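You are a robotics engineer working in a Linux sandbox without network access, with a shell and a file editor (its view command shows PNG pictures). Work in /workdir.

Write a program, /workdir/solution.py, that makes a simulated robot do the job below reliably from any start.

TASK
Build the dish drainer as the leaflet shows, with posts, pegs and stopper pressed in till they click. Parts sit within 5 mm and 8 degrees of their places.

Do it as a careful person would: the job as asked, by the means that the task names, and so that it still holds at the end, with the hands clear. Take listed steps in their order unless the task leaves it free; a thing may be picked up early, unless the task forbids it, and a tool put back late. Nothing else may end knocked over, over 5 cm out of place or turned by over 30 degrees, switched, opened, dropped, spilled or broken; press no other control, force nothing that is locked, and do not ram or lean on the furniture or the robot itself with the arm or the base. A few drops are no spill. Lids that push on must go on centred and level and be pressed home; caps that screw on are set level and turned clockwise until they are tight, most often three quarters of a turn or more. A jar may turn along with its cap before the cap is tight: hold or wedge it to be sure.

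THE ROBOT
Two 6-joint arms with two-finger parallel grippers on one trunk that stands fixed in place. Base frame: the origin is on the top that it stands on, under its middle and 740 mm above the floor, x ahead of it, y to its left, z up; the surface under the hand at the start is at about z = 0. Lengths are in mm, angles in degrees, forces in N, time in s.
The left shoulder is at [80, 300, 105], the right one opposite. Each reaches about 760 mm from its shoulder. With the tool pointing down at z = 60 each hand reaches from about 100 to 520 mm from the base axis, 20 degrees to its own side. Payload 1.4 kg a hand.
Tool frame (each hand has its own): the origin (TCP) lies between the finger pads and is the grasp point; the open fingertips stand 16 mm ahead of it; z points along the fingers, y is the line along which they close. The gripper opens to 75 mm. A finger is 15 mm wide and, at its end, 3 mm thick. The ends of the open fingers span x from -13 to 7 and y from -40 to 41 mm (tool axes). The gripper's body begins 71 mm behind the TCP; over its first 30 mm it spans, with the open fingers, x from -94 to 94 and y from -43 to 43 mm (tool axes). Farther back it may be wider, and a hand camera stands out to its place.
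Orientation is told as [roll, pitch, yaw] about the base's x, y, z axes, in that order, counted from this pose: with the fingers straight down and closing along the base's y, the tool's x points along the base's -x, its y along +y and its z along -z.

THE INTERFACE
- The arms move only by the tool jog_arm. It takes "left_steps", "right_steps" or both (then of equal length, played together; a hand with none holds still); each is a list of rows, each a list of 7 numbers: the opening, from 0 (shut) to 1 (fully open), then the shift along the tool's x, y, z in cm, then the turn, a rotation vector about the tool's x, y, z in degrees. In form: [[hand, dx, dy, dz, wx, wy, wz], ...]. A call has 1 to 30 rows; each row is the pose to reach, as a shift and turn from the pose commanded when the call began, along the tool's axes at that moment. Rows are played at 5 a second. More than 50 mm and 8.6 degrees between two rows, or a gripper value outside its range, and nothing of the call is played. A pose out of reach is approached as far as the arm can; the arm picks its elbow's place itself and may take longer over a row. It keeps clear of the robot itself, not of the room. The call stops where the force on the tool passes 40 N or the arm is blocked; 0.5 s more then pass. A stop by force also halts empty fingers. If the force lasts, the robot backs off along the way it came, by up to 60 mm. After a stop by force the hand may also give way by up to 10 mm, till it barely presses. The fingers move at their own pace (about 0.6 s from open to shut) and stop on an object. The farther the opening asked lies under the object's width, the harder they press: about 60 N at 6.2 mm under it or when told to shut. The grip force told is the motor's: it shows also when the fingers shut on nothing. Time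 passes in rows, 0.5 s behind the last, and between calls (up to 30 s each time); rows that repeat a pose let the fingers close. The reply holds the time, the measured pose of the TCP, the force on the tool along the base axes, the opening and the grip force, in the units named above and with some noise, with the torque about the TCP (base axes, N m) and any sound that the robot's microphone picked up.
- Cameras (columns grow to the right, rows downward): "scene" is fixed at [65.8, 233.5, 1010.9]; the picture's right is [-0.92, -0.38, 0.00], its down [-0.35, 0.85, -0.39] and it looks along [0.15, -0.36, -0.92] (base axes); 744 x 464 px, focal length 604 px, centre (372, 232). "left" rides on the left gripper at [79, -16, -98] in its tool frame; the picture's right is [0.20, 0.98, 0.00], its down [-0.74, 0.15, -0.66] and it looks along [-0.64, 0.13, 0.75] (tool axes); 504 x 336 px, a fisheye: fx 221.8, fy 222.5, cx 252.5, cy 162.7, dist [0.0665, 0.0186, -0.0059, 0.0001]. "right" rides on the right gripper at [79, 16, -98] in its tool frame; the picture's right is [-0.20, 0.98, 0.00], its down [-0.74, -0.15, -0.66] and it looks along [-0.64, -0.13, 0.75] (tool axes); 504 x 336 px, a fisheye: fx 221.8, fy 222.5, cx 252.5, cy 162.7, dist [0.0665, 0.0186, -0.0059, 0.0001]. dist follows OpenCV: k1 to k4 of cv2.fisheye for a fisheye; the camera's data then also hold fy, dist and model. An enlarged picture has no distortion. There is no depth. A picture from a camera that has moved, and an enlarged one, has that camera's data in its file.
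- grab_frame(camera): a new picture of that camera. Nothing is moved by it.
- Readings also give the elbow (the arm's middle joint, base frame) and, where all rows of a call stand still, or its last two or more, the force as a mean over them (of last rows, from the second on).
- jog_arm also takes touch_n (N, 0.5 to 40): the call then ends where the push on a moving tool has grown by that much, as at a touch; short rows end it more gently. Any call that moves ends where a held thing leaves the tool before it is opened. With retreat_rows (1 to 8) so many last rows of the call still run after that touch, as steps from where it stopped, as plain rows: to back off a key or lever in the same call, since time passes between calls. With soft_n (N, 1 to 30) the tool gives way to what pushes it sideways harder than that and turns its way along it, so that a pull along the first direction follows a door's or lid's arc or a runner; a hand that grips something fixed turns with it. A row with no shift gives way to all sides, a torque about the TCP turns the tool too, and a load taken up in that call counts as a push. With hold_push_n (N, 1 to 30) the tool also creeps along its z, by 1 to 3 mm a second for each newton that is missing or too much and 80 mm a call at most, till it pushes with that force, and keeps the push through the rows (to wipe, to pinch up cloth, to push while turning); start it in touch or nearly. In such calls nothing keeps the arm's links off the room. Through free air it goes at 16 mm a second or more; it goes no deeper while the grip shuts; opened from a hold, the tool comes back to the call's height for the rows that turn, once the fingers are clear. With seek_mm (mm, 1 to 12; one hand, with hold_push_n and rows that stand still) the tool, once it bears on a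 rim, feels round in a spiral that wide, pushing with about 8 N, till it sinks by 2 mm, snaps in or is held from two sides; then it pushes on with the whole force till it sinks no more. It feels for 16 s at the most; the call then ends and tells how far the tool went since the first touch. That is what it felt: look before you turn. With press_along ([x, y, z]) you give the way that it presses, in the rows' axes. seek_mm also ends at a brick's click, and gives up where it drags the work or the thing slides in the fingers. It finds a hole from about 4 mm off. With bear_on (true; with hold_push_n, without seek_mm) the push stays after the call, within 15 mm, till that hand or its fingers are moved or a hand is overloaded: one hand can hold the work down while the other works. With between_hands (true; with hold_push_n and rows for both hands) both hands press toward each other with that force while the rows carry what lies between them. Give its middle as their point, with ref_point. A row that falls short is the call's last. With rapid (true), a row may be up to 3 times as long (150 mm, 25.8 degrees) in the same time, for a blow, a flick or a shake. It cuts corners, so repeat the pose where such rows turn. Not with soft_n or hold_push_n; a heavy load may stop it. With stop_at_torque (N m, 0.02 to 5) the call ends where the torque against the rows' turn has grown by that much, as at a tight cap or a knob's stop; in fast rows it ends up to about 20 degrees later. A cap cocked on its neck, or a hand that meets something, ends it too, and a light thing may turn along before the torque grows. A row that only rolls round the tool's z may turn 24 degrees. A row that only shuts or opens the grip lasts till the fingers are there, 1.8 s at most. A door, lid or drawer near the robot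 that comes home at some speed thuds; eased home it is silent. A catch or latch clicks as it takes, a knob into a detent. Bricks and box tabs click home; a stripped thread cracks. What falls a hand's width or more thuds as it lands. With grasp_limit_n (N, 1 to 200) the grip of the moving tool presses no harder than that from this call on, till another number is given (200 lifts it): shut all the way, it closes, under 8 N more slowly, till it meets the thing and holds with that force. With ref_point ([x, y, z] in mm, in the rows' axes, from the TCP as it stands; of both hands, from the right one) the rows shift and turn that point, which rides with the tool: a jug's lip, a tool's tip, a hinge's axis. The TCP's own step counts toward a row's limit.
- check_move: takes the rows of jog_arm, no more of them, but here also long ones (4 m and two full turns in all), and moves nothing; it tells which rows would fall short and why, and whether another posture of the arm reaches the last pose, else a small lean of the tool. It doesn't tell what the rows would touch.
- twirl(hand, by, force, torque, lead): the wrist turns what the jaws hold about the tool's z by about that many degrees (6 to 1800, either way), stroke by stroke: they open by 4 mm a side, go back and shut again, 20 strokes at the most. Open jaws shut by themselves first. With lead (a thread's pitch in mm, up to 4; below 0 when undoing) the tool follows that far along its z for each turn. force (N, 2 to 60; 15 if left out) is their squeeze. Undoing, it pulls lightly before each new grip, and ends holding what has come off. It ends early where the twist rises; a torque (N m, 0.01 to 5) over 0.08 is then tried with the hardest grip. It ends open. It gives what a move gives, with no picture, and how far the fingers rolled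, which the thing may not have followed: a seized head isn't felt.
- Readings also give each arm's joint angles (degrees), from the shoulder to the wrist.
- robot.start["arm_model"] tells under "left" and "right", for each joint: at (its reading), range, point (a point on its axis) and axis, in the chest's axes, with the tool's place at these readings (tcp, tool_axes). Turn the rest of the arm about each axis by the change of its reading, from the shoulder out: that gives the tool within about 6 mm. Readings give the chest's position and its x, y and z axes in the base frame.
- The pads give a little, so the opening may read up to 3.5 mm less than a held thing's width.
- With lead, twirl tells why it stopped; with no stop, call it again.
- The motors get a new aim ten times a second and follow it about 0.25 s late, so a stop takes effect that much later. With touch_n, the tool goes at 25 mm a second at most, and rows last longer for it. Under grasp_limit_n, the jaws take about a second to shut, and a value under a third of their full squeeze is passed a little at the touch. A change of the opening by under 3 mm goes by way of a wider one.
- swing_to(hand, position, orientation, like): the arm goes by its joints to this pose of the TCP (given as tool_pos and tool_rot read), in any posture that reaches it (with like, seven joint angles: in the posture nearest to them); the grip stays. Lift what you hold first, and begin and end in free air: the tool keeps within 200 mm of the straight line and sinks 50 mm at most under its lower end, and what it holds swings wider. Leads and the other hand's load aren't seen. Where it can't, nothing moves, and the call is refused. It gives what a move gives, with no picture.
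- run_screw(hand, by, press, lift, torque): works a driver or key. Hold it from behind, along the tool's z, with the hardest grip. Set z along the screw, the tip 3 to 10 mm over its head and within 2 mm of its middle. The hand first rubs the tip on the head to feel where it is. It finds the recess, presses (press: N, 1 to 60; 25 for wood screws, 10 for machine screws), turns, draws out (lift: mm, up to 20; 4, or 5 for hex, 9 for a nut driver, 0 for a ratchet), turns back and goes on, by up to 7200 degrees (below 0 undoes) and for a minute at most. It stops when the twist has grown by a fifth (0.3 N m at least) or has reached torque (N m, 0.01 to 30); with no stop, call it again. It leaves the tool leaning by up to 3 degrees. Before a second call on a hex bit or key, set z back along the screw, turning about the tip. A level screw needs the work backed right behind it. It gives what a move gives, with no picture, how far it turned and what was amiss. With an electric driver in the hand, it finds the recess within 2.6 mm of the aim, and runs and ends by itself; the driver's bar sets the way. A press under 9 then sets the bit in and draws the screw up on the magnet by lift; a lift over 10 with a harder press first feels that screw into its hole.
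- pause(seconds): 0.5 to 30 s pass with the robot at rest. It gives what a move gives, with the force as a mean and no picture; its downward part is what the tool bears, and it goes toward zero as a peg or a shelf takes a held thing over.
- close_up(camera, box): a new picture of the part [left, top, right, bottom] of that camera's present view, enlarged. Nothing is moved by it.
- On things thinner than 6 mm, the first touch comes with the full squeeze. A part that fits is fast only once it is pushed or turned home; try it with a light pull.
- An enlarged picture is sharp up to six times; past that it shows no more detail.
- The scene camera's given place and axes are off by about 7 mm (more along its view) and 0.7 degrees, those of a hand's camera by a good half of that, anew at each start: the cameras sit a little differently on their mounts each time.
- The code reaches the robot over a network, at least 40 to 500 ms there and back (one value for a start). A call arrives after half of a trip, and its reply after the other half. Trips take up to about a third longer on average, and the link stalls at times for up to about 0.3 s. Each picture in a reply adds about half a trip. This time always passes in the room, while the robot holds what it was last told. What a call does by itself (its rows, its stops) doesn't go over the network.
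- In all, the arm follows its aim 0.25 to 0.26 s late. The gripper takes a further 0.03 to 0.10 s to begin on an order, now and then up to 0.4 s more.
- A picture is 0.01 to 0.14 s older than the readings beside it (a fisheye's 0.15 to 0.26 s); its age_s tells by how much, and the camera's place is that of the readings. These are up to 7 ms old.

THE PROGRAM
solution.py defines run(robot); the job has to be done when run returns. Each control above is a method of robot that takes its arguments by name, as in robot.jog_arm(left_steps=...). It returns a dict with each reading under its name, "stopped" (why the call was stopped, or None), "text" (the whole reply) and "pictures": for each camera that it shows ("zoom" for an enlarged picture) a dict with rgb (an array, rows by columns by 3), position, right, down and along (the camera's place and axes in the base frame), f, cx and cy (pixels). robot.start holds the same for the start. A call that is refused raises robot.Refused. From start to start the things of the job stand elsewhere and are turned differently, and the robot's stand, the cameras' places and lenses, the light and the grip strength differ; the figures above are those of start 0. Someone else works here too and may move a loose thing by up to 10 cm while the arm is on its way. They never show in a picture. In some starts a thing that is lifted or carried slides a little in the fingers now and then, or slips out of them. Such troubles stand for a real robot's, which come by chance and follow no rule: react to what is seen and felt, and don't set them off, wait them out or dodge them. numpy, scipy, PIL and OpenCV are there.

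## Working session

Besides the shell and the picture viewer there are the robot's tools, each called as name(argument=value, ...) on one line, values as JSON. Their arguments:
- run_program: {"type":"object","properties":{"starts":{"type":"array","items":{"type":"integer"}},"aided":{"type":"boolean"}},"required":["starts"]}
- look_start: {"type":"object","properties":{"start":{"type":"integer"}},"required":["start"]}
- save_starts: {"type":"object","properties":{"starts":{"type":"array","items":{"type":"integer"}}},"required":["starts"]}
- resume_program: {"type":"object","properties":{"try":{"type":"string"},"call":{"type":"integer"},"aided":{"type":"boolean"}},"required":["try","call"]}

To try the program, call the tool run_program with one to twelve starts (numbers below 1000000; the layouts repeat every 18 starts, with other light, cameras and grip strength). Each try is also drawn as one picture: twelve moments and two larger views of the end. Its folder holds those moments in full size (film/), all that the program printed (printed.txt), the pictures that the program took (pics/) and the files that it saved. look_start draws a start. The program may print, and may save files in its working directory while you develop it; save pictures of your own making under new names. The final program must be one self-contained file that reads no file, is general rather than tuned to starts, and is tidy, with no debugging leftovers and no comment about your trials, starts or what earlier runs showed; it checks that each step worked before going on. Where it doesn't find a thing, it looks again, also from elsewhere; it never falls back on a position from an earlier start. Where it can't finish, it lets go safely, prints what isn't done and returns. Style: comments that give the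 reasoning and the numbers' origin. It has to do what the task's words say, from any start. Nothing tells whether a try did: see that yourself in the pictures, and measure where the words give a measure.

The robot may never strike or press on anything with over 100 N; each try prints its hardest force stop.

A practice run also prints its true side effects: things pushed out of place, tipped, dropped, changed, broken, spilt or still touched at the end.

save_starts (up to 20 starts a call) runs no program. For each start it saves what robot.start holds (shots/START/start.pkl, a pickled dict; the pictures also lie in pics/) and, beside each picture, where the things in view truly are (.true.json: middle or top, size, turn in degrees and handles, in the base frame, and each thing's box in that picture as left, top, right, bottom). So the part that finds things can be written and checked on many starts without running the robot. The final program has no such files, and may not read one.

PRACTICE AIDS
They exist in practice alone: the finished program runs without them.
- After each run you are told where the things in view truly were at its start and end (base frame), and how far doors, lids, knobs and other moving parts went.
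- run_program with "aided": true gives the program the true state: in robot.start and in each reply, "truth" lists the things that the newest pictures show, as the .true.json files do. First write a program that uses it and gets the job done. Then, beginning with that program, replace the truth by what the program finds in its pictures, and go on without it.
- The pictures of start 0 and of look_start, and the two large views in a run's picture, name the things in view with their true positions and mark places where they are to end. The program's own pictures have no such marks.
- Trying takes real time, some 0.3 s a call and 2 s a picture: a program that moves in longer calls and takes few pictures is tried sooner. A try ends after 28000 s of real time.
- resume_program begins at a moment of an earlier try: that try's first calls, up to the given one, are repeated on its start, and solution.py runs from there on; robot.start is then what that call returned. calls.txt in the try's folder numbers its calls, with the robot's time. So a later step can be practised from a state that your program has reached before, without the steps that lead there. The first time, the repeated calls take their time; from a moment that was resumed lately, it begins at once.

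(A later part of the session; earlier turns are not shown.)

```bash
cd /workdir && cat src/j_job.py
```

```text
# ---------------------------------------------------------------- setting a part in

class Insertion:
    """Brings the part that a hand holds over its seat, aims by eye, and lowers it."""

    def __init__(self, job, hand, seat):
        self.job, self.hand, self.seat = job, hand, seat
        self.arm, self.part, self.tray = hand.arm, hand.arm.held, job.world.tray
        self.kind, self.depth = self.part.kind, DEPTH[self.part.kind]
        self.helper = None  # the other hand, once its camera watches too
        self.clicks = hand.clicks

    def clicked(self):
        return self.hand.clicks > self.clicks

    def at(self, height):
        """The tool's pose with the part that high above its seat."""
        return raised(self.tray.pose() @ self.seat, height) @ inv(self.part.relative())

    def misses(self):
        """Where each of the part's feet or holes is, seen from its place."""
        return apply(inv(self.tray.pose() @ self.seat) @ self.part.pose(), TIPS[self.kind]) - TIPS[self.kind]

    def height(self):
        return self.misses()[:, 2].max()

    def doubt(self):
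        """By how many mm the sideways misses are unsure."""
        belief, tray, part = self.job.world.belief, self.tray, self.part
        _, J = belief.slope(lambda x: inv(tray.pose(x)) @ part.pose(x), np.union1d(tray.own, part.unknowns()), belief.x)
        return max(math.sqrt(np.trace(moved_to(J @ belief.P @ J.T, pose(-tip))[:2, :2])) for tip in TIPS[self.kind])

    def watched(self):
        """The points for a second camera: a part's foot, or a rail's ends, the one far from its own camera first."""
        tips = apply(self.part.pose(), TIPS[self.kind])
        if self.kind not in RAILS:
            return [tips.mean(0)]
        return sorted(tips, key=lambda tip: -np.linalg.norm(tip - self.arm.camera.pose()[:3, 3]))

    def hover(self):
        hand = self.hand
        hand.grasp = hand.grasp.moved(inv(self.part.relative()))
        costs, turns = rate_putting(self.job.world, self.arm, self.part, self.seat, [hand.grasp], ease=3.0)
        log(' put cost', costs)  # dbg
        if not np.isfinite(costs[0]):
            raise Trouble('no room to set in the ' + self.kind)
        self.seat = self.seat @ turns[0]
        self.job.draw_near(hand, lambda: self.at(self.depth + HOVER), self.tray)

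    def measure(self, shot, load=True, close=False):
        """Measures the tray and, with `load`, the held part."""
        job, tray, part = self.job, self.tray, self.part
        pins = [post for post in job.world.all('post') if post.home and self.kind in RAILS]
        own = shot.arm is self.arm
        fit = job.observe(shot, tray, None if close else STRAYED, pins, 0.4 if own else 0.5)
        if own and fit.denies():
            tray.lose()
            raise Trouble('the tray has been moved')
        if load and own:
            job.observe(shot, part, in_hand(SLID, part), least=0.4)
        elif load and not job.observe(shot, part, least=0.55).shows(0.55) and self.kind not in RAILS:
            job.observe(shot, part, in_hand(SLID, part), least=0.7)  # its own camera sees it edge-on and may have erred
        show(job, shot)  # dbg

    def measure_above(self):
        """A rail's ends stick out from under the hand, so the scene camera's close-ups can show them."""
        scene = self.job.look('scene')
        for point in self.watched():
            if scene.shows(point + ring(14, 0, 8)).mean() > 0.6:
                self.measure(self.job.zoom(scene, point, 60), close=True)
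        log(' above', np.round(self.misses(), 1).tolist(), round(self.doubt(), 2))  # dbg

    def measure_aside(self):
        """One camera is unsure along its line of sight; the other hand's looks across that line."""
        job, other, point = self.job, self.job.other(self.hand), self.watched()[0]
        if self.helper:
            shot = job.look(other.name)
        else:
            own = self.arm.camera.pose()[:3, 3]
            shot = job.view(point, 280.0, [other], own) or job.view(point, 420.0, [other], own)
        if shot:
            self.helper = other
            job.correct(shot)
            if self.kind in RAILS:
                self.measure(shot)
            self.measure(job.zoom(shot, point, 55), close=True)
        log(' aside', np.round(self.misses(), 1).tolist(), round(self.doubt(), 2), bool(shot))  # dbg

    def aim(self):
        """Comes down to just over the rim till the camera finds it well within the catch; tells whether it may go in."""
        for turn in range(4):
            # A rail's far end may hang lower than it seems and drag on its pin, so each try stays higher.
            clear = self.depth + 4 + (2 + 2 * turn) * (self.kind in RAILS)
            self.hand.approach(self.at(clear + HOVER - 4), self.at(clear))
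            log(' aim ', np.round(self.misses(), 1).tolist())  # dbg
            if self.hand.force()[2] > 12:  # it touches already, so it hangs lower in the fingers than it seemed
                log(' touches', self.hand.force())  # dbg
                self.part.loosen(in_hand(SLID, self.part))
                return False
            # So near the dark hole, the part's own outline is misleading.
            self.measure(self.job.look(self.hand.name), load=False)
            log(' tips', np.round(self.misses(), 1).tolist(), round(self.doubt(), 2))  # dbg
            miss = np.linalg.norm(self.misses()[:, :2], axis=1).max() / CATCH[self.kind]
            if miss < 0.6 + 0.1 * turn:
                break
        return miss < 2

    def press(self, feel):
        """Pushes a plug, a hoop or a cup in; tells whether it is home."""
        hand, plugged = self.hand, self.kind in PLUGGED

        def home():
            return self.clicked() if plugged else self.height() < 4

        def on_rim():
            return not home() and self.height() > 9

        hand.sink(self.height() - (self.depth - 3))
        log(' sunk', np.round(self.misses(), 1).tolist(), hand.force())  # dbg
        hand.push(5, 9)  # lightly at first: a hard push on the rim bends the wrist aside and drags the tray
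        log(' pushed', np.round(self.misses(), 1).tolist(), hand.force(), home())  # dbg
        if self.kind == 'cup' and not home():  # it hangs on a corner; a wider search would twist it in the fingers
            hand.push(6, 10, seek_mm=2)
            log(' sought', np.round(self.misses(), 1).tolist(), hand.force(), home())  # dbg
        elif feel and on_rim():
            hand.push(8, 10, seek_mm=5)
            log(' sought', np.round(self.misses(), 1).tolist(), hand.force(), home())  # dbg
        for force in (20, 28, 30) if plugged else (8, 12):
            if not home() and not on_rim():
                hand.push(force, 5)
        return home()

    def thread(self):
        """Lowers a rail onto its two pins; tells whether both went in.

        An end that rests on its pin makes too little force to be felt, so the cameras check.
        """
        self.hand.sink(self.misses()[:, 2].mean() - (self.depth - 12))
        self.arm.set_slack([0.3, 0.3, 0.3, 1.2, 1.2, 1.0])
        self.measure(self.job.look(self.hand.name))
        self.measure_above()
        if self.helper:
            self.measure(self.job.look(self.helper.name))
        misses = self.misses()
        log(' half', np.round(misses, 1).tolist(), self.hand.force())  # dbg
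        self.arm.set_slack(Arm.SLACK)
        entered = misses[:, 2].max() < self.depth - 6 and np.abs(misses[:, :2]).max() < 5
        if entered and misses[:, 2].min() > EARLY[self.kind] + 1:
            self.hand.sink(misses[:, 2].min() - EARLY[self.kind])
        return entered

    def back_out(self):
        """Lifts the part for another try; tells whether it came free. A plug that doesn't is fast, click or no click."""
        self.hand.anchor()
        height = self.depth + HOVER - min(self.misses()[:, 2].min(), self.depth - 6)
        return self.job.lift(self.hand, height, doubtful=self.kind in PLUGGED and self.height() < 6)

    def release(self):
        job, hand, part = self.job, self.hand, self.part
        back = hand.grasp.moved(inv(part.relative())).back
        proven = self.kind in PLUGGED and self.clicked()
        hand.let_go()
        part.put(self.tray, self.seat, CLICKED if self.kind in PLUGGED else IN_HOLE[self.kind])
        part.home = True
        if self.kind not in RAILS:
            hand.anchor()
        hand.line(self.arm.pose() @ pose((0, 0, -back)), rest=0 if proven else 4)
        self.tray.loosen(NUDGED)
        if not proven:
            shot = job.look(hand.name)
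            job.observe(shot, self.tray, STRAYED, least=0.4)
            job.verify(shot, part)
            show(job, shot)  # dbg

    def run(self):
        hand, part = self.hand, self.part
        self.hover()
        for attempt in range(4):
            self.tray.loosen(NUDGED)
            part.loosen(in_hand(0.3 * GRIPPED, part))
            self.measure(self.job.look(hand.name))
            log(' tips', np.round(self.misses(), 1).tolist(), round(self.doubt(), 2))  # dbg
            if self.kind in RAILS:
                self.measure_above()
            if attempt or self.doubt() > max(0.6 * CATCH[self.kind], 0.95):
                self.measure_aside()
            shift, turn = gap(hand.grasp.G, inv(part.relative()))
            if shift > 8 or turn > 6:  # it has slid, so the hand needs another posture
                self.hover()
                self.measure(self.job.look(hand.name), load=False)
            home = self.aim() and (self.thread() if self.kind in RAILS else self.press(feel=attempt > 0))
            log(' in', np.round(self.misses(), 1).tolist(), hand.force(), home)  # dbg
            if home or not self.back_out():
                return self.release()
        raise Trouble('the %s does not go in' % self.kind)


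# ---------------------------------------------------------------- the job

class Job(Lookout):
    def loaded(self):
        return next((hand for hand in self.hands.values() if hand.arm.held), None)

    def verify(self, shot, part):
        if self.observe(shot, part, least=0.4).denies():
            part.lose()
            raise Trouble('the %s is not in its seat' % part.kind)

    def lift(self, hand, height, doubtful, rest=4):
        """Raises the held part; tells whether it came free. If the tray comes along, both are set down again."""
        there, tray = hand.arm.pose(), self.world.tray
        hand.line(raised(there, height), rest=4 if doubtful else rest)
        if doubtful and self.observe_loose(self.look(hand.name), tray, 0.4).denies():
            log(' STUCK')  # dbg
            hand.line(there, rest=0)
            tray.loosen(3 * NUDGED)
            return False
        return True

    def sight(self, hand, part):
        """Measures a part that stands in front of the hand, and what it stands in."""
        shot, board = self.look(hand.name), part.parent
        if isinstance(board, Arm):
            self.correct(shot)
            part.loosen(spread(2.5, 1.0))  # the two arms' errors don't cancel
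            self.observe(shot, part, spread(7, 4))
            if part.kind == 'stopper':  # too little of it shows beside the giver's fingers
                shot = self.zoom(shot, part.middle(part.pose()), 45)
                self.observe(shot, part)
            show(self, shot)  # dbg
            return
        if board:
            board.loosen(NUDGED)
            if self.observe_loose(shot, board, 0.4).denies():
                board.lose()
                raise Trouble('the %s has been moved' % board.kind)
            fit = self.observe(shot, part)
        else:
            self.correct(shot, but=part)
            part.loosen(level(NUDGED, part.pose()))
            fit = self.observe_loose(shot, part)
        self.review(shot, [part, board], 300)
        show(self, shot)  # dbg
        if not fit.shows():
            part.lose()
        if self.missing():
            raise Trouble('not where it was: ' + ', '.join(t.kind for t in self.missing()))

    def take(self, plan):
        """Picks a part up, or takes it over from the other hand."""
        part, grasp, arm, back, at = plan.part, plan.grasp, plan.arm, plan.back, plan.at
        hand, giver, opening = self.hands[arm.name], self.loaded(), plan.opening(self.world)
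        log('PLAN', part.kind, arm.name, round(plan.cost, 1), grasp.G[:3, 3], grasp.G[:3, 2], part.pose()[:3, 3], part.pose()[:3, 2], round(opening - grasp.width), 'HANDOVER' if giver else '')  # dbg
        if giver:
            self.go(giver, plan.giving)
            shot = self.look(giver.name)
            self.correct(shot)
            self.observe(shot, part, in_hand(SLID, part), least=0.4)
            show(self, shot)  # dbg
        hand.fingers(opening)
        self.draw_near(hand, lambda: at(back), part)
        for _ in range(3):
            self.sight(hand, part)
            log(' pre', twist(arm.pose(), at(back)) * [1, 1, 1, 57, 57, 57])  # dbg
            shift, turn = gap(arm.pose(), at(back))
            if shift < 7 and turn < 3:
                break
            hand.line(at(back))
        for turn in range(3):
            hand.approach(at(back - 2), at(), 3.5)  # slowly, since the joints trail their aims unequally
            off = twist(arm.pose(), at())
            log(' at', off * [1, 1, 1, 57, 57, 57], hand.force())  # dbg
            if np.abs(off[:3] / [2.5 if part.kind in PLUGGED else 4.5, 1.8, 2.0]).max() < 1 + 0.3 * turn:
                break
        height, on_tray = lift_of(part), part.astray and (np.abs((inv(self.world.tray.pose()) @ part.pose())[:2, 3]) < 170).all()
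        hand.fingers(0.0)
        off = twist(arm.pose(), at())
        log(' shut', arm.opening, off * [1, 1, 1, 57, 57, 57], hand.force())  # dbg
        if not max(grasp.width - 5, 0.6) < arm.opening < grasp.width + 3:  # the pads give by up to 3.5 mm
            hand.fingers(max(opening, min(arm.opening + 8, 75)))
            hand.line(at(back), rest=0)
            if not giver:
                part.lose()
            raise Trouble('the fingers missed the ' + part.kind)
        # The pads centre and square what they grip; only a hoop can swing round its tube.
        held = nudged(np.eye(4), off * [1, 0, 1, part.kind == 'hoop', 1, 0]) @ inv(grasp.G)
        part.put(arm, held, 0.0)
        part.loosen(in_hand(GRIPPED + 0.15 * SLID * bool(giver or part.astray), part))
        arm.held, hand.grasp = part, grasp
        if giver:
            giver.let_go()
            giver.line(giver.arm.pose() @ pose((0, 0, -giver.grasp.back - 20)), rest=0)
        elif not self.lift(hand, height, on_tray, rest=0):
            hand.let_go()
            part.lose()
            raise Trouble('the %s is caught in the tray' % part.kind)

    def choose(self, kind, seat, tried):
        """A plan for one of the parts of that kind: a stray one first, else the first of a row."""
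        world = self.world
        parts = [p for p in world.all(kind) if p.known and not p.home]
        loose = [p for p in parts if p.parent in (None, world.tray)]
        if world.occupant(world.tray, seat):  # it has to come out and be pressed in properly
            parts = loose = [world.occupant(world.tray, seat)]
        rows = [([p], 0, 0.0) for p in parts if p not in loose]
        for group, handovers, ease in [(loose, 0, 0.0), (loose, 2, 0.0), *rows, (parts, 2, 0.0), (parts, 2, 3.0), (parts, 2, 7.0)]:
            plans = [plan_picking(world, p, seat, handovers, ease, tried) for p in group]
            if any(plans):
                plan = min(filter(None, plans), key=lambda option: option.cost)
                tried.append((plan.arm, plan.grasp))
                return plan
        raise DeadEnd('no way to take the ' + kind)

    def regrasp(self, seat, tried):
        """Stands the held part on the table or passes it from hand to hand, till it is held so that it can be set in."""
        stood = False
        for _ in range(4):
            hand = self.loaded()
            arm, part = hand.arm, hand.arm.held
            held = hand.grasp.moved(inv(part.relative()))
            if np.isfinite(rate_putting(self.world, arm, part, seat, [held], ease=3.0)[0][0]):
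                return
            if not stood and self.set_down(standing=True):
                stood, plan = True, self.choose(part.kind, seat, tried)
            else:
                plan = plan_handover(self.world, arm, held, seat)
            if plan is None:
                raise Trouble('no way to hand over the ' + part.kind)
            self.take(plan)

    def set_down(self, standing):
        """Leaves the held part on an empty piece of the table; tells whether there was a way to."""
        hand = self.loaded()
        arm, part = hand.arm, hand.arm.held
        if standing and part.kind not in STEADY or plan_unloading(self.world, arm, standing) is None:
            return False
        shot = self.look(hand.name)
        self.observe(shot, part, in_hand(SLID, part), least=0.4)
        T = plan_unloading(self.world, arm, standing)
        if T is None:
            return False
        log('SET DOWN', standing, T[:3, 3], T[:3, 2])  # dbg
        self.go(hand, angles(arm.base, raised(T, 50)))
        self.correct(self.look(hand.name))
        hand.approach(raised(T, 25), T)
        there, back = part.pose(), hand.grasp.moved(inv(part.relative())).back
        hand.let_go()
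        if standing:
            part.put(None, flat(*there[:2, 3], yaw_of(there)), 4 * NUDGED)
        else:
            part.lose()
        hand.line(arm.pose() @ pose((0, 0, -back)), rest=0)
        return True

    def unload(self):
        if self.loaded() and not (self.set_down(standing=True) or self.set_down(standing=False)):
            raise Trouble('no room to put down the ' + self.loaded().arm.held.kind)

    def mount(self, kind, seat):
        """Gets a part of that kind into that seat, and starts over from what it sees whenever a step fails."""
        tried, troubles, failures = [], [], 0  # failures counts those with the part in the hand
        for attempt in range(7):
            try:
                if attempt:
                    for hand in self.hands.values():
                        hand.withdraw()
                if failures >= 2:
                    self.unload()
                shot = self.look('scene')
                self.review(shot)
                show(self, shot)  # dbg
                if self.missing():
                    for hand in self.hands.values():
                        hand.rise(190)
                    self.look_round(self.overview())
                if self.loaded() and self.loaded().arm.held.kind != kind:
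                    self.unload()
                    continue
                if self.world.done(seat) or not self.world.tray.known:
                    return
                if not self.loaded():
                    self.take(self.choose(kind, seat, tried))
                self.regrasp(seat, tried)
                return Insertion(self, self.loaded(), seat).run()
            except Trouble as why:
                print('%s: %s' % (kind, why))
                log('TROUBLE', why); mark(self, 'trouble')  # dbg
                failures = failures + 1 if self.loaded() else 0
                troubles.append(str(why))
                if isinstance(why, DeadEnd) or troubles.count(str(why)) == 4:
                    return

    def inspect(self):
        """Looks whether the parts that sit loosely are still in their seats; in case of doubt, also from another side."""
        world, eye = self.world, None
        doubted = [part for part in world.standing_in(world.tray) if part.kind not in PLUGGED]
        for _ in range(2):
            shot = self.view(apply(world.tray.pose(), (0, 0, 50)), 340.0, unlike=eye)
            if not shot or not self.observe_loose(shot, world.tray, 0.4).shows(0.4):
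                return
            fits = [self.observe(shot, part, least=0.4) for part in doubted]
            show(self, shot)  # dbg
            doubted = [part for part, fit in zip(doubted, fits) if (fit.denies() if eye is None else not fit.shows(0.4))]
            if not doubted:
                return
            eye = shot.pose()[:3, 3]
        for part in doubted:
            part.lose()

    def open_seats(self):
        return [(kind, seat) for kind, seat in SEATS if not self.world.done(seat)]

    def build(self):
        """The leaflet's steps in their order; then once more for what the inspection finds amiss."""
        carriers = {'long rail': ['post'], 'short rail': ['post', 'long rail']}
        for _ in range(2):
            for thing in self.world.things:
                thing.given_up &= thing is self.world.leaflet
            for kind, seat in self.open_seats():
                if self.world.tray.given_up:
                    raise Trouble('there is no tray')
                if not any(other in carriers.get(kind, []) for other, _ in self.open_seats()):
                    self.mount(kind, seat)
                    mark(self, 'done %d %s' % ([s is seat or gap(s, seat)[0] < 1 for _, s in SEATS].index(True), kind))  # dbg
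            if self.world.tray.known:
                self.inspect()
            if not self.open_seats():
                break

    def finish(self):
        """Leaves the hands empty, drawn in and well above the work."""
        if self.loaded():
            self.loaded().withdraw()
            self.unload()
        for hand in self.hands.values():
            hand.rise(190)
        for hand in self.hands.values():
            self.park(hand, 10 * hand.arm.side)


def run(robot):
    job = Job(robot)
    for step in (job.survey, job.build, job.finish):
        try:
            step()
        except Trouble as why:
            print('Stopped:', why)
    undone = [kind for kind, _ in job.open_seats()]
    print('Not mounted: ' + ', '.join(undone) if undone else 'The dish drainer is built.')
```

```bash
cd /workdir && cat src/f_find.py; tmp/lg.sh 036_start127 56 9999 | grep -n -i -e stopper -e TROUBLE -e 'look at' | grep -v lead | head -50
```

```text
# ---------------------------------------------------------------- finding things
# A picture is laid flat onto the table, where a thing's footprint is sought by its colour. Each
# such guess then has to pass a fit of the thing's edges.

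CELL = 3.0
GRID = np.stack(np.meshgrid(np.arange(-150, 750, CELL), np.arange(-900, 650, CELL), indexing='ij'), -1)
ON_TABLE = spread((40, 40, 0.2), (0.1, 0.1, 20))
LYING = spread((7, 7, 1), (0.7, 0.7, 6))
TUMBLED = spread((7, 7, 8), (9, 9, 8))
APART = spread(0.7, 0.3)  # how far two cameras disagree about a pose
CLOSE = 400.0  # from this near, a picture tells whether a part stands in a hole
LEAST_SHARE = {'leaflet': 0.5, 'rack': 0.45, 'holder': 0.42, 'long rail': 0.75, 'short rail': 0.75}


def from_above(shot, image, z):
    """The image laid onto the level z; 0 where that level isn't seen, or only at a flat angle."""
    points = np.dstack([GRID, np.full(GRID.shape[:2], float(z))])
    steep = unit(points - shot.pose()[:3, 3])[..., 2] < -0.3
    return look_up(image.astype(np.float32), shot.pixels(points)) * (shot.shows(points) & steep)


def unexplained(world, shot, colour=None):
    """The pixels that neither the robot nor a known thing (of that colour, if one is given) accounts for."""
    mask = shot.blocked.astype(np.uint8)
    back = inv(shot.pose())
    robot = Shape('black', [apply(T, block(h[0] + r, h[1] + r, -h[2] - r, h[2] + r))
                            for T, h, r in FEET['left'] + FEET['right'] + MAST[1:]] + [turned((52, 0), (52, 40))])
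    shapes = [(t.shape, t.pose()) for t in world.known() if colour is None or t.shape.colour in (colour, 'paper')]
    shapes += [(SHAPES['jar'], flat(x, y)) for x, y, _ in world.jars]
    for shape, T in shapes + [(robot, np.eye(4))]:
        for _, _, uv in silhouettes(shot.view, shape, back @ T):
            cv2.fillPoly(mask, [uv], 1, shift=4)
            cv2.polylines(mask, [uv], True, 1, 3, shift=4)
    return mask == 0


def colour_from_above(world, shot, colour, z, free):
    top = from_above(shot, shot.view.colour(colour) * free, z) * (GRID[..., 1] < world.left_edge())
    if colour == 'white':  # the table may shine as brightly, so only brighter than its surroundings counts
        light = from_above(shot, shot.view.img.min(-1), z)
        around = cv2.medianBlur(np.clip(light * 100, 0, 255).astype(np.uint8), 27) / 100
        top *= soft(light / np.maximum(around, 0.4), 1.05, 1.3)
    return top.astype(np.float32)


def footprints(top, shape, rest=np.eye(4), most=3, span=180):
    """Poses at which the shape, resting so and seen from above, fills with the score in `top` and its border doesn't."""
    corners = [apply(rest, piece)[:, :2] for piece in shape.pieces]
    reach = int(max(np.linalg.norm(c, axis=1).max() for c in corners)) + 14
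    plan = np.zeros((2 * reach + 1, 2 * reach + 1), np.uint8)  # 1 mm a pixel
    for c in corners:
        cv2.fillPoly(plan, [cv2.convexHull(np.round(c + reach).astype(np.int32))], 1)
    outside = cv2.distanceTransform(1 - plan, cv2.DIST_L2, 3) - cv2.distanceTransform(plan, cv2.DIST_L2, 3)
    n = int(reach / CELL)
    cells = np.stack(np.meshgrid(*[np.arange(-n, n + 1) * CELL] * 2, indexing='ij'), -1)
    best, best_yaw = np.zeros(top.shape, np.float32), np.zeros(top.shape)
    # From one turn to the next, the far ends move by a third of the shape's thickness.
    for yaw in np.arange(0, span, np.clip(math.degrees(-0.65 * outside.min() / reach), 2, 6)):
        out = look_up(outside, cells @ rz(yaw)[:2, :2] + reach)
        inner, border = soft(out, 1, -2), soft(out, 1, 4) * soft(out, 12, 9)
        score = cv2.filter2D(top, -1, (inner / inner.sum() - 0.6 * border / border.sum()).astype(np.float32),
                             borderType=cv2.BORDER_CONSTANT)
        best_yaw[score > best] = yaw
        best = np.maximum(best, score)
    found, box = [], np.abs(np.vstack(corners)).max(0) + [0, 9]
    while len(found) < most and best.max() > 0.25:
        at = np.unravel_index(best.argmax(), best.shape)
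        found.append(flat(*GRID[at], best_yaw[at]))
        best[(np.abs((GRID - GRID[at]) @ found[-1][:2, :2]) < box).all(-1)] = 0
    return found


def patches(shot, score, z, least, most):
    """Middles, on the level z, of the patches whose area as seen (mm²) lies between the bounds."""
    _, _, stats, middles = cv2.connectedComponentsWithStats((score > 0.5).astype(np.uint8))
    found = []
    for k in 1 + np.argsort(-stats[1:, cv2.CC_STAT_AREA])[:60]:
        p = shot.on_level(middles[k], z)
        area = stats[k, cv2.CC_STAT_AREA] * (np.linalg.norm(p - shot.pose()[:3, 3]) / shot.view.f[0]) ** 2
        if least < area < most and -130 < p[0] < 720 and -900 < p[1] < 650:
            found.append(p)
    return found


def standing_poses(world, shot, kind, free):
    """Where this picture suggests a thing of that kind, standing on the table as it was laid out."""
    view, shape = shot.view, SHAPES[kind]
    if kind == 'leaflet':  # it stands behind the tray
        return [flat(world.tray.pose()[0, 3] + 135, world.tray.pose()[1, 3] + y) for y in (-120, -40, 40, 120)]
    if kind == 'cup':
        return [flat(p[0], p[1], yaw) for p in patches(shot, view.colour('pink') * free, 45, 900, 16000)[:2]
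                for yaw in range(0, 180, 30)]
    if kind == 'stopper':
        return [flat(p[0], p[1]) for p in patches(shot, view.colour('black') * free, 22, 170, 1000)
                if world.right_edge() + 5 < p[1] < world.left_edge()][:8]
    if kind in RAILS:
        return footprints(colour_from_above(world, shot, 'white', RAIL, free), shape)
    if kind == 'rack':  # the hoops cut the wood into stripes
        top = cv2.morphologyEx(colour_from_above(world, shot, 'wood', 25, free), cv2.MORPH_CLOSE, np.ones((7, 7), np.uint8))
        return [T @ flat(x, 0) for T in footprints(top, shape, most=1) for x in (0, -30, 30)]
    if kind in ('tray', 'holder'):
        colours, z = (['teal'], 12) if kind == 'tray' else (['wood', 'yellow', 'purple'], 21)
        top = sum(colour_from_above(world, shot, colour, z, free) for colour in colours)
        return [T @ flat(0, 0, turn) for T in footprints(top, shape, most=2) for turn in (0, 180)]
    return []


def fallen_poses(world, shot, kind, free):
    """Where this picture suggests a part of that kind that has toppled."""
    found = []
    for rest in FALLEN.get(kind, []):
        height = apply(rest, np.vstack(SHAPES[kind].pieces))[:, 2].max()
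        top = colour_from_above(world, shot, SHAPES[kind].colour, 0.6 * height, free)
        found += [T @ flat(0, 0, turn) @ rest for T in footprints(top, SHAPES[kind], rest, 2, 360) for turn in (0, 180)]
    return found


def whole(world, shot, thing, T):
    """Whether enough of the thing is in sight at pose T to tell it from look-alikes."""
    if thing.kind in RAILS and T[2, 2] > 0.7:  # rails differ only in length: both holes must show, and white all between
        hole = TIPS[thing.kind][0, 0]
        points = apply(T, [[(x, 0, RAIL) for x in (-hole, *np.linspace(10 - hole, hole - 10, 40), hole)]])
        light = look_up(shot.view.img.min(-1), shot.pixels(points))[0]
        dips = sorted([light[0] / light[2], light[-1] / light[-3]])  # a far hole is blurred and paler
        return bool(shot.shows(points).all() and dips[0] < 0.8 and dips[1] < 0.9
                    and (np.abs(np.diff(np.log(light[1:-1] + 0.05))) < 0.15).all())
    for part in world.standing_in(thing):  # a row of like parts also fits when it is off by one
        S = inv(shot.pose()) @ T @ part.relative()
        fit = refine(shot.view, Body(part.shape), S, S, spread(0.6, 1.5), (), shot.blocked, (2, 2))
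        if fit.share < 0.2 and thing is not world.tray:
            return False
    corners = np.vstack(thing.shape.pieces)
    return shot.shows(apply(T, corners)).mean() > {'leaflet': 0.2, 'tray': 0.45}.get(thing.kind, 0.7)


def search_holes(world, shot, part):
    """A part that was dropped may have fallen into a hole or onto its pins."""
    doubt = IN_HOLE[part.kind] + spread((0, 0, 1.2), 0)  # a plug that hasn't clicked sits higher
    for board, seat in world.free_places(part):
        there = board.pose() @ seat
        if np.linalg.norm((there - part.last)[:2, 3]) < 50 and gap(there, shot.pose())[0] < CLOSE:
            part.put(board, seat, doubt)
            fit = world.match(shot, part)
            log('  try hole', part.kind, there[:3, 3], round(fit.share, 2), fit.count)  # dbg
            if fit.share > 0.62 and fit.count >= 15:
                world.accept(shot, part, fit)
                part.home = board is world.tray and part.kind not in PLUGGED
                return True
            part.parent, part.local = None, None
    return False


def supposed(world, shot, thing, T, cov):
    """The fit of a thing that is supposed to be near pose T."""
    thing.put(None, T, 0 * cov)
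    fit = world.match(shot, thing, along=world.standing_in(thing), cov=cov)
    there = shot.pose() @ fit.T
    if any(t is not thing and t.known and gap(t.pose(), there)[0] < 15 for t in world.all(thing.kind)):
        return Fit(fit.T)  # that is its twin
    return fit


def search(world, shot, thing):
    """Looks for a thing as it was laid out. A likely one that isn't in plain view is noted as a hint."""
    kind, best = thing.kind, None
    doubt = spread((30, 50, 3), (0.7, 1, 2)) if kind == 'leaflet' else spread((7, 7, 4), (0.7, 0.7, 6))
    for T in standing_poses(world, shot, kind, unexplained(world, shot)):
        fit = supposed(world, shot, thing, T, doubt)
        there, merit = shot.pose() @ fit.T, fit.count * fit.share ** 2
        if fit.share > 0.4: log('  try', kind, T[:3, 3], '->', there[:3, 3], round(yaw_of(there)), round(fit.share, 2), fit.count)  # dbg
        if fit.share <= LEAST_SHARE.get(kind, 0.6) or fit.count < 9:
            continue
        if not whole(world, shot, thing, there):
            thing.hint = max(thing.hint, (merit, thing.middle(there)), key=lambda hint: hint[0])
        elif best is None or merit > best[0]:  # it stays flat on the table, whatever the camera's error makes of it
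            best = merit, fit, flat(*there[:2, 3], yaw_of(there))
            if fit.share > 0.85 and kind not in ('cup', 'leaflet'):
                break
    thing.local = None
    if best is not None:
        thing.put(None, best[2], ON_TABLE)
        if kind != 'leaflet':  # only an obstacle, and not measured well enough to correct a camera
            world.accept(shot, thing, best[1])
    return thing.known


def rests(world, part, T):
    """Whether the part at pose T touches something and sinks into nothing."""
    balls = carried(T, part_balls(part.kind))
    solids = FEET['left'] + FEET['right'] + [s for t in world.known() if t is not part for s in placed(t.kind, t.pose())]
    return -4.5 < min((balls[:, 2] - balls[:, 3]).min(), solid_gaps(balls, solids).min()) < 7


def cross_check(world, part, T, cov, shots):
    """Refines a supposed pose by each picture in turn. Returns it, its covariance, and how each picture fits it."""
    for shot in shots:
        fit = supposed(world, shot, part, T, cov + APART)
        if fit.shows():
            T, cov = shot.pose() @ fit.T, np.linalg.inv(np.linalg.inv(cov + APART) + fit.info)
    return T, cov, [supposed(world, shot, part, T, APART) for shot in shots]


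def search_stray(world, shot, part):
    """Looks for a part that may lie in any way. One picture leaves that open, so two from different sides have to agree."""
    if search_holes(world, shot, part):
        return True
    kind, eye, free = part.kind, shot.pose()[:3, 3], unexplained(world, shot, part.shape.colour)
    poses = standing_poses(world, shot, kind, free) + fallen_poses(world, shot, kind, free)
    # It may lie on the table, which is likeliest, or on other things, or be about where it was.
    leads = [(T, level(LYING, T), 1.0) for T in poses] + [(part.last, level(TUMBLED, part.last), 0.85)]
    leads += [(pose((eye - T[:3, 3]) * 14 / eye[2]) @ T, level(TUMBLED, T), 0.85) for T in poses]
    shares = [fit.share * fit.shows(0.55) for fit in (supposed(world, shot, part, T, cov) for T, cov, _ in leads)]
    fresh = [leads[k] for k in np.argsort([-s * lead[2] for s, lead in zip(shares, leads)])[:6] if shares[k]]
    shots, rated = [shot] + part.shots[:2], []
    for guess, doubt, favour in part.leads + fresh:
        T, cov, fits = cross_check(world, part, guess, doubt, shots)
        seen = [(s, fit) for s, fit in zip(shots, fits) if fit.total >= 10]
        if favour == 1:  # it stays on the table, whatever the cameras' errors make of it
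            T = flat(*T[:2, 3], yaw_of(T @ inv(guess)), guess[2, 3]) @ pose(R=guess[:3, :3])
        if seen and rests(world, part, T) and not any(fit.denies() for fit in fits):
            sides = np.array([unit(s.pose()[:3, 3] - T[:3, 3]) for s, fit in seen if fit.shows(0.6)]).reshape(-1, 3)
            sure = (sides @ sides.T < 0.95).any() and any(whole(world, s, part, T) for s, _ in seen)
            rated.append((favour * np.mean([fit.share for _, fit in seen]) + 0.15 * sure, sure, cov, (T, doubt, favour)))
        log('  lead', kind, T[:3, 3], T[:3, 2], favour, [(round(fit.share, 2), fit.total) for fit in fits], rests(world, part, T), rated and rated[-1][3][0] is T and rated[-1][:2])  # dbg
    rated.sort(key=lambda option: -option[0])
    part.local, part.leads = None, [lead for merit, _, _, lead in rated[:3] if merit > 0.5]
    if part.leads:
        merit, sure, cov, (T, _, _) = rated[0]
        part.shots, part.hint = [shot.frozen()] + part.shots, (merit, part.middle(T))
        if sure:
            part.put(None, T, cov + 2 * APART)
            part.shots, part.leads = [], []
    return part.known


def find_jars(world, shot):
    """The neighbouring kit's jars, by their blue lids."""
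    for p in patches(shot, shot.view.colour('blue') * ~shot.blocked, JAR_LID, 1300, 6000):
        if p[0] < 600 and unit(p - shot.pose()[:3, 3])[2] < -0.5:
            world.jar_rays = world.rays_to([jar for jar in world.jars if np.linalg.norm(jar - p) > 50] + [p])


def find_wall(world, shot):
    """The table ends at a wall on the right, about along x. The wall is yellower than the table."""
    img = shot.view.img
    seen = from_above(shot, unexplained(world, shot) & (np.ptp(img, axis=-1) < 0.25 * img.max(-1)), 0) > 0.99
    warmth = from_above(shot, (img[..., 1] - img[..., 2]) / (img[..., 1] + 0.05), 0)
    rows = (GRID[:, 0, 0] > -60) & (GRID[:, 0, 0] < 600)
    x, y = GRID[rows, 0, 0] - 300, GRID[0, 3:-3, 1]
    both = (seen[:, :-6] & seen[:, 6:])[rows] & (y < BASES['right'][1] - 110)
    if world.jars:  # they stand in for the wall's foot where that is hidden
        expected = np.median(world.jars, 0)[1] - BENCH
        world.wall_rays = world.rays_to([(100, expected + 5, 0), (500, expected + 5, 0)])
        both &= np.abs(y - expected) < 45
    steps = np.clip(warmth[:, :-6] - warmth[:, 6:], -0.05, 0.05)[rows] * both
    best = 0.02 if world.jars else 0.012  # a weaker step may be the table's own mottling
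    for slope in np.linspace(-0.04, 0.04, 9):
        columns = np.clip(np.arange(len(y)) + np.round(slope * x / CELL).astype(int)[:, None], 0, len(y) - 1)
        step = np.take_along_axis(steps, columns, 1).sum(0) / (np.take_along_axis(both, columns, 1).sum(0) + 30)
        step *= 1 - 25 * slope ** 2  # a short piece of wall tells little about its direction
        if step.max() > best:
            best = step.max()
            middle = y[(np.abs(y - y[step.argmax()]) < 20) & (step > 0.7 * best)].mean()
            world.wall_rays = world.rays_to([(300 + d, middle + slope * d, 0) for d in (-200, 200)])
    log('  wall', world.wall, best, world.jars)  # dbg
5:[58 225]  look at [444. 192.  10.] ['stopper']
11:[60 237] TROUBLE no way to take the stopper
12:[60 237] MARK trouble
13:[60 237] MARK done 0 stopper
288:[410 1236]   review left stopper 0.12 24
289:[410 1236]   LOST stopper
290:[410 1237] TROUBLE not where it was: stopper
291:[410 1237] MARK trouble
298:[425 1266]  look at [350.59 245.74  10.49] ['stopper']
302:[428 1277]  look at [ 430.79 -257.82   17.36] ['stopper']
304:[431 1289]  look at [288. 189.  10.] ['stopper']
311:[434 1303]  look at [420. 195.  10.] ['stopper']
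318:[437 1318]  look at [366.  69.  10.] ['stopper']
325:[439 1328]  look at [282. 195.  10.] ['stopper']
331:[442 1345]  look at [444. 252.  10.] ['stopper']
335:[444 1353]  look at [327. 264.  10.] ['stopper']
341:[446 1363]  look at [420. 186.  10.] ['stopper']
348:[449 1378]  look at [435.  45.  10.] ['stopper']
355:[451 1387]  look at [ 410.27 -258.93   24.31] ['stopper']
357:[454 1399]  look at [492. 198.  10.] ['stopper']
360:[456 1408]  look at [459. 279.  10.] ['stopper']
362:[458 1417]  look at [348.  12.  10.] ['stopper']
364:[460 1426]  look at [276. 195.  10.] ['stopper']
370:[462 1435]  look at [321. 276.  10.] ['stopper']
377:[464 1444]  look at [336.  81.  10.] ['stopper']
379:[467 1454]  look at [486.   3.  10.] ['stopper']
382:[470 1466]  look at [393. -78.  10.] ['stopper']
388:[472 1475]  look at [387. 186.  10.] ['stopper']
389:[474 1481] TROUBLE not found: stopper
390:[474 1481] MARK trouble
417:[517 1619]  look at [336. 210.  10.] ['stopper']
424:[519 1629]  look at [408. 246.  10.] ['stopper']
425:[521 1637]  look at [264. 198.  10.] ['stopper']
432:[523 1644]  look at [450. 195.  10.] ['stopper']
439:[525 1654]  look at [318. 273.  10.] ['stopper']
441:[527 1661]  look at [345. 192.  10.] ['stopper']
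448:[529 1669]  look at [471. 270.  10.] ['stopper']
452:[531 1676]  look at [375.  21.  10.] ['stopper']
458:[533 1685]  look at [324. 276.  10.] ['stopper']
460:[535 1694]  look at [252. 192.  10.] ['stopper']
466:[537 1703]  look at [459. 192.  10.] ['stopper']
473:[539 1712]  look at [465.  15.  10.] ['stopper']
477:[542 1727]  look at [414. 270.  10.] ['stopper']
478:[544 1736]  look at [348. 192.  10.] ['stopper']
485:[546 1745]  look at [360.   6.  10.] ['stopper']
491:[549 1757]  look at [252. 192.  10.] ['stopper']
498:[552 1770]  look at [501. 270.  10.] ['stopper']
502:[554 1780]  look at [318. 279.  10.] ['stopper']
503:[556 1789]  look at [ 408. -105.   10.] ['stopper']
507:[558 1798]  look at [ 393. -279.   10.] ['stopper']
```

```bash
cd /workdir && for d in runs/*_start37 runs/*_start55 runs/*_start73 runs/*_start91 runs/*_start19 runs/*_start109; do echo $d; [ -f $d/log.txt ] && grep -e 'PLAN stopper' -e 'see left stopper' -e TROUBLE $d/log.txt | head -8 | cut -c1-160; done; cat tmp/pre.py; cat tmp/t6.py
```

```text
runs/024_start37
[18 112]   see left stopper 0.0 0 [0. 0. 0. 0. 0. 0.] [422.2  238.15   0.  ] False
[21 129] PLAN stopper left 21.9 [ 0.  0. 46.] [ 0.57  0.   -0.82] [421.81 239.09   0.  ] [-0.  0.  1.] 8 
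[24 144]   see left stopper 0.86 32 [-0.55 -0.62 -0.02 -0.01 -0.   -0.  ] [422.  236.3   0. ] True
[26 149]   see left stopper 0.8 35 [-0.05  0.08  0.09 -0.   -0.01  0.  ] [422.59 235.81   0.03] True
[33 183]   see left stopper 0.89 40 [-0.15  0.17 -0.01  0.21  0.05 -0.  ] [ 404.   -158.98   28.02] True
[275 1206] TROUBLE not where it was: cup
[351 1576] TROUBLE something holds the right arm back
[356 1585] TROUBLE stopped in row 6 (right hand): the arm was blocked (upper arm on something outside); the commanded pose is now the measured one
runs/026_start55
[10 66]   see left stopper 0.75 15 [ 0.45  0.55  0.13  0.01 -0.01  0.  ] [428.9  233.97   0.  ] True
[13 89] PLAN stopper left 25.6 [ 0.  0. 42.] [ 0.67  0.   -0.74] [427.31 235.55   0.  ] [0. 0. 1.] 8 
[16 100]   see left stopper 0.0 0 [0. 0. 0. 0. 0. 0.] [427.31 235.55   0.  ] False
[18 107]   see left stopper 0.0 0 [0. 0. 0. 0. 0. 0.] [421.85 235.11   0.  ] False
[18 108] TROUBLE not where it was: stopper
[35 171] PLAN stopper left 19.7 [ 0.  0. 46.] [ 0.57  0.   -0.82] [422.44 236.08   0.  ] [0. 0. 1.] 8 
[40 190]   see left stopper 0.93 39 [-1.37  0.3  -0.01 -0.01 -0.    0.04] [421.84 236.03   0.15] True
[42 194]   see left stopper 0.83 40 [ 0.51  0.65  0.42 -0.02 -0.05  0.01] [422.35 236.74   0.44] True
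runs/032_start55
[10 57]   see left stopper 0.8 16 [ 0.54  0.72  0.16  0.01 -0.01  0.  ] [428.66 234.07   0.  ] True
[13 80] PLAN stopper left 30.8 [ 0.  0. 42.] [ 0.67  0.   -0.74] [426.92 235.73   0.  ] [ 0. -0.  1.] 10 
[16 99]   see left stopper 0.79 23 [-3.25  0.84 -3.08  0.24  0.82 -0.31] [423.95 235.49  -0.  ] True
[18 107]   see left stopper 0.88 23 [ 0.35 -0.1  -0.04 -0.   -0.   -0.  ] [421.51 235.19  -0.01] True
[25 142]   see left stopper 0.94 49 [-0.25 -0.58 -0.3  -0.79  0.02  0.  ] [ 409.08 -159.29   29.75] True
[337 1102] TROUBLE something holds the right arm back
[356 1148] TROUBLE out of reach
runs/033_start73
runs/034_start73
[22 134]   see left stopper 0.75 15 [-0.06  0.2   0.02 -0.    0.   -0.  ] [423.66 234.76  -0.  ] True
[35 197] PLAN stopper left 21.7 [ 0.  0. 42.] [ 0.57  0.   -0.82] [424.24 234.44   0.  ] [0. 0. 1.] 8 
[38 209]   see left stopper 0.78 32 [-3.07  2.21 -0.24  0.12  0.32  0.14] [423.16 235.1    0.29] True
[40 215]   see left stopper 0.86 36 [ 0.44 -1.   -0.48  0.02  0.06 -0.01] [423.99 234.02  -0.07] True
[46 240]   see left stopper 0.96 43 [ 0.08  0.35 -0.72  0.73 -0.03  0.  ] [ 410.36 -160.09   32.13] True
[378 1496] TROUBLE something holds the right arm back
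[395 1540] TROUBLE out of reach
runs/035_start91
[28 146]   see left stopper 1.0 14 [ 0.21 -0.02  0.08  0.01 -0.01 -0.  ] [422.22 236.12   0.01] True
[31 164] PLAN stopper left 31.2 [ 0.  0. 42.] [ 0.67  0.   -0.74] [422.17 236.16   0.01] [ 0. -0.  1.] 10 
[34 172]   see left stopper 0.75 18 [-2.67  0.7  -1.76 -0.    0.32 -0.13] [421.34 236.64   0.02] True
[36 178]   see left stopper 0.85 22 [ 0.17 -0.72 -0.07  0.01  0.01 -0.  ] [420.66 236.14   0.09] True
[43 204]   see left stopper 1.0 44 [-0.13 -0.77 -0.79 -1.19  0.06 -0.  ] [ 406.31 -157.04   35.57] True
runs/023_start19
[12 56]   see left stopper 0.86 18 [-0.7  -0.18 -0.29 -0.03  0.02 -0.  ] [420.01 234.5   -0.01] True
[15 71] PLAN stopper left 28.4 [ 0.  0. 42.] [ 0.67  0.   -0.74] [420.09 236.34  -0.01] [-0. -0.  1.] 
[15 71] TROUBLE no free way for the left arm
[20 83] PLAN stopper right 28.5 [ 0.  0. 46.] [ 0.77  0.   -0.64] [420.09 236.34  -0.01] [-0. -0.  1.] 
[21 88] TROUBLE no free way for the right arm
[26 97] PLAN stopper left 29.9 [ 0.  0. 42.] [ 0.67  0.   -0.74] [420.09 236.34  -0.01] [-0. -0.  1.] 
[26 97] TROUBLE no free way for the left arm
[31 109] PLAN stopper right 30.0 [ 0.  0. 46.] [ 0.77  0.   -0.64] [420.09 236.34  -0.01] [-0. -0.  1.] 
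runs/025_start109
[26 178]   see left stopper 0.69 11 [-0.04 -0.18 -0.02 -0.    0.01 -0.  ] [424.92 235.91  -0.  ] True
[29 198] PLAN stopper left 6.9 [ 0.  0. 42.] [ 0.57  0.   -0.82] [424.36 234.2    0.01] [0. 0. 1.] 8 
[32 217]   see left stopper 0.94 46 [-0.66 -0.07  0.09  0.   -0.   -0.  ] [423.05 234.02   0.04] True
[40 275] TROUBLE the stopper slipped out of the fingers
[55 337] PLAN stopper right 16.8 [7.01 0.   2.12] [-0.97  0.    0.26] [ 415.4  -120.66   19.39] [-0.72  0.66 -0.22] 10 
[63 369] PLAN stopper left 4.1 [ 0.  0. 38.] [ 0.57  0.   -0.82] [ 416.89 -120.71   43.9 ] [-0.72  0.68 -0.15] 12 HANDOVER
[68 392]   see left stopper 0.0 0 [0. 0. 0. 0. 0. 0.] [222.08 -50.46 207.75] False
[75 428]   see left stopper 0.92 34 [ 1.26 -0.55  0.64 -0.76 -0.55  0.01] [ 412.4  -161.25   40.46] True
import glob
exec(''.join(open(f).read() for f in sorted(glob.glob('/workdir/src/*.py')))+open('/workdir/tmp/dev.py').read())
def truth(i):
    seen={}
    for c in ['scene','left','right']:
        for t in json.load(open(f'/workdir/shots/{i}/pics/000_{c}.true.json'))['things']: seen[(t['name'],tuple(t['centre']))]=t
    return list(seen.values())
def start(i): return pickle.load(open(f'/workdir/shots/{i}/start.pkl','rb'))
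import types
_mod = types.ModuleType('sol'); sys.modules['sol'] = _mod
for _k, _v in list(globals().items()):
    if isinstance(_v, type) and _v.__module__ == __name__: _v.__module__ = 'sol'; setattr(_mod, _k, _v)
class U(pickle.Unpickler):
    def persistent_load(self, k): return None if k == 'robot' else SHAPES[k]
def undump(path): return U(open(path, 'rb')).load()
def shot_of(run,no):
    d=glob.glob('/workdir/runs/%s*'%run)[0]
    w,name,pic,gain,aim=undump(d+'/st/shot%04d.pkl'%no)
    if pic['rgb'].ndim<3: pic['rgb']=cv2.imdecode(pic['rgb'],1)
    w.belief.P=w.belief.P.astype(float)+1e-9*np.eye(len(w.belief.P))*np.diag(w.belief.P)
    if 'jars' in w.__dict__:
        w.jar_rays=w.rays_to(w.__dict__.pop('jars')); y=w.__dict__.pop('wall'); w.wall_rays=w.rays_to([(100,y,0),(500,y,0)]) if y else []
    for t in w.things: t.__dict__.setdefault('given_up',False); t.__dict__.setdefault('home',False); t.__dict__.setdefault('leads',[]); t.__dict__.setdefault('shots',[])
    s=Shot(w,name,pic); 
    if np.abs(aim-np.eye(4)).max()>1e-9:
        fake=types.SimpleNamespace(view=types.SimpleNamespace(gain=gain,given=s.view.given@inv(aim))); s=Shot(w,name,pic,fake)
    s.no=no
    return w,s
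def keep(*a): pass
def show(*a): pass
def mark(*a): pass
def brief(t): return t
exec(open('/workdir/tmp/pre.py').read())
log=lambda *a:None
import time
L=pickle.load(open('/workdir/tmp/layouts.pkl','rb'))
def job_of(i):
    job=Job(types.SimpleNamespace(start=start(i))); w=job.world; l=L[i]
    for t,T in zip(w.things,l['things']):
        if T is not None: t.put(None,T,spread(1,.2))
    st=w.all('stopper')[0]
    if not st.known: st.put(None,flat(*{12:(467,233),16:(150,-265),1:(200,100),2:(150,-60),5:(100,-230),6:(150,-200)}[i]),spread(1,.2))
    w.wall_rays=w.rays_to([(100,l['wall'],0),(500,l['wall'],0)]); x0=280 if i in(3,4,5,17) else 316; w.jar_rays=w.rays_to([np.array([x0+86*k,l['wall']+790,105]) for k in range(3)])
    return job
def setq(arm,q):
    arm.q=arm.reading_for(q); arm.lever=arm.levers(arm.q)
if __name__=='__main__':
  for i in map(int,sys.argv[1:]) if sys.argv[1:] else range(18):
    job=job_of(i); w=job.world; out=[]; t0=time.time(); slow=0
    for kind,S in SEATS:
        t1=time.time()
        try:
            pl=job.choose(kind,S,[]); p=pl.part; arm=pl.arm; lean=math.degrees(math.acos(min(1,-pl.grasp.G[2,2])))
            s='%s%s%.0f/%.0f'%(kind[:2],arm.name[0].upper(),lean,pl.cost)
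            p.put(arm,inv(pl.grasp.G),GRIPPED); arm.held=p; arm.opening=pl.grasp.width
            c,turns=rate_putting(w,arm,p,S,[pl.grasp],3.0)
            if np.isfinite(c[0]):
                setq(arm,angles(arm.base,raised(w.tray.pose()@S@turns[0],DEPTH[kind]+HOVER)@pl.grasp.G))
                hand=job.hands[arm.name]; ins=Insertion(job,hand,S@turns[0]); own=arm.camera.pose()[:3,3]
                v=vantage(w,w.other(arm),ins.watched()[0],1,280.0,own)
                if v is None:
                    v=vantage(w,w.other(arm),ins.watched()[0],1,420.0,own); s+='(far)' if v else '(NOVIEW)'
            else: s+='(HO)'
            arm.held=None; arm.opening=75
            out.append(s)
        except Trouble as e: p=[p for p in w.all(kind) if not p.home][0]; out.append(kind[:2]+'-----')
        p.put(w.tray,S,IN_HOLE[kind]); p.home=True; slow=max(slow,time.time()-t1)
    print(i,' '.join(out),round(time.time()-t0),round(slow,1),flush=True)
```

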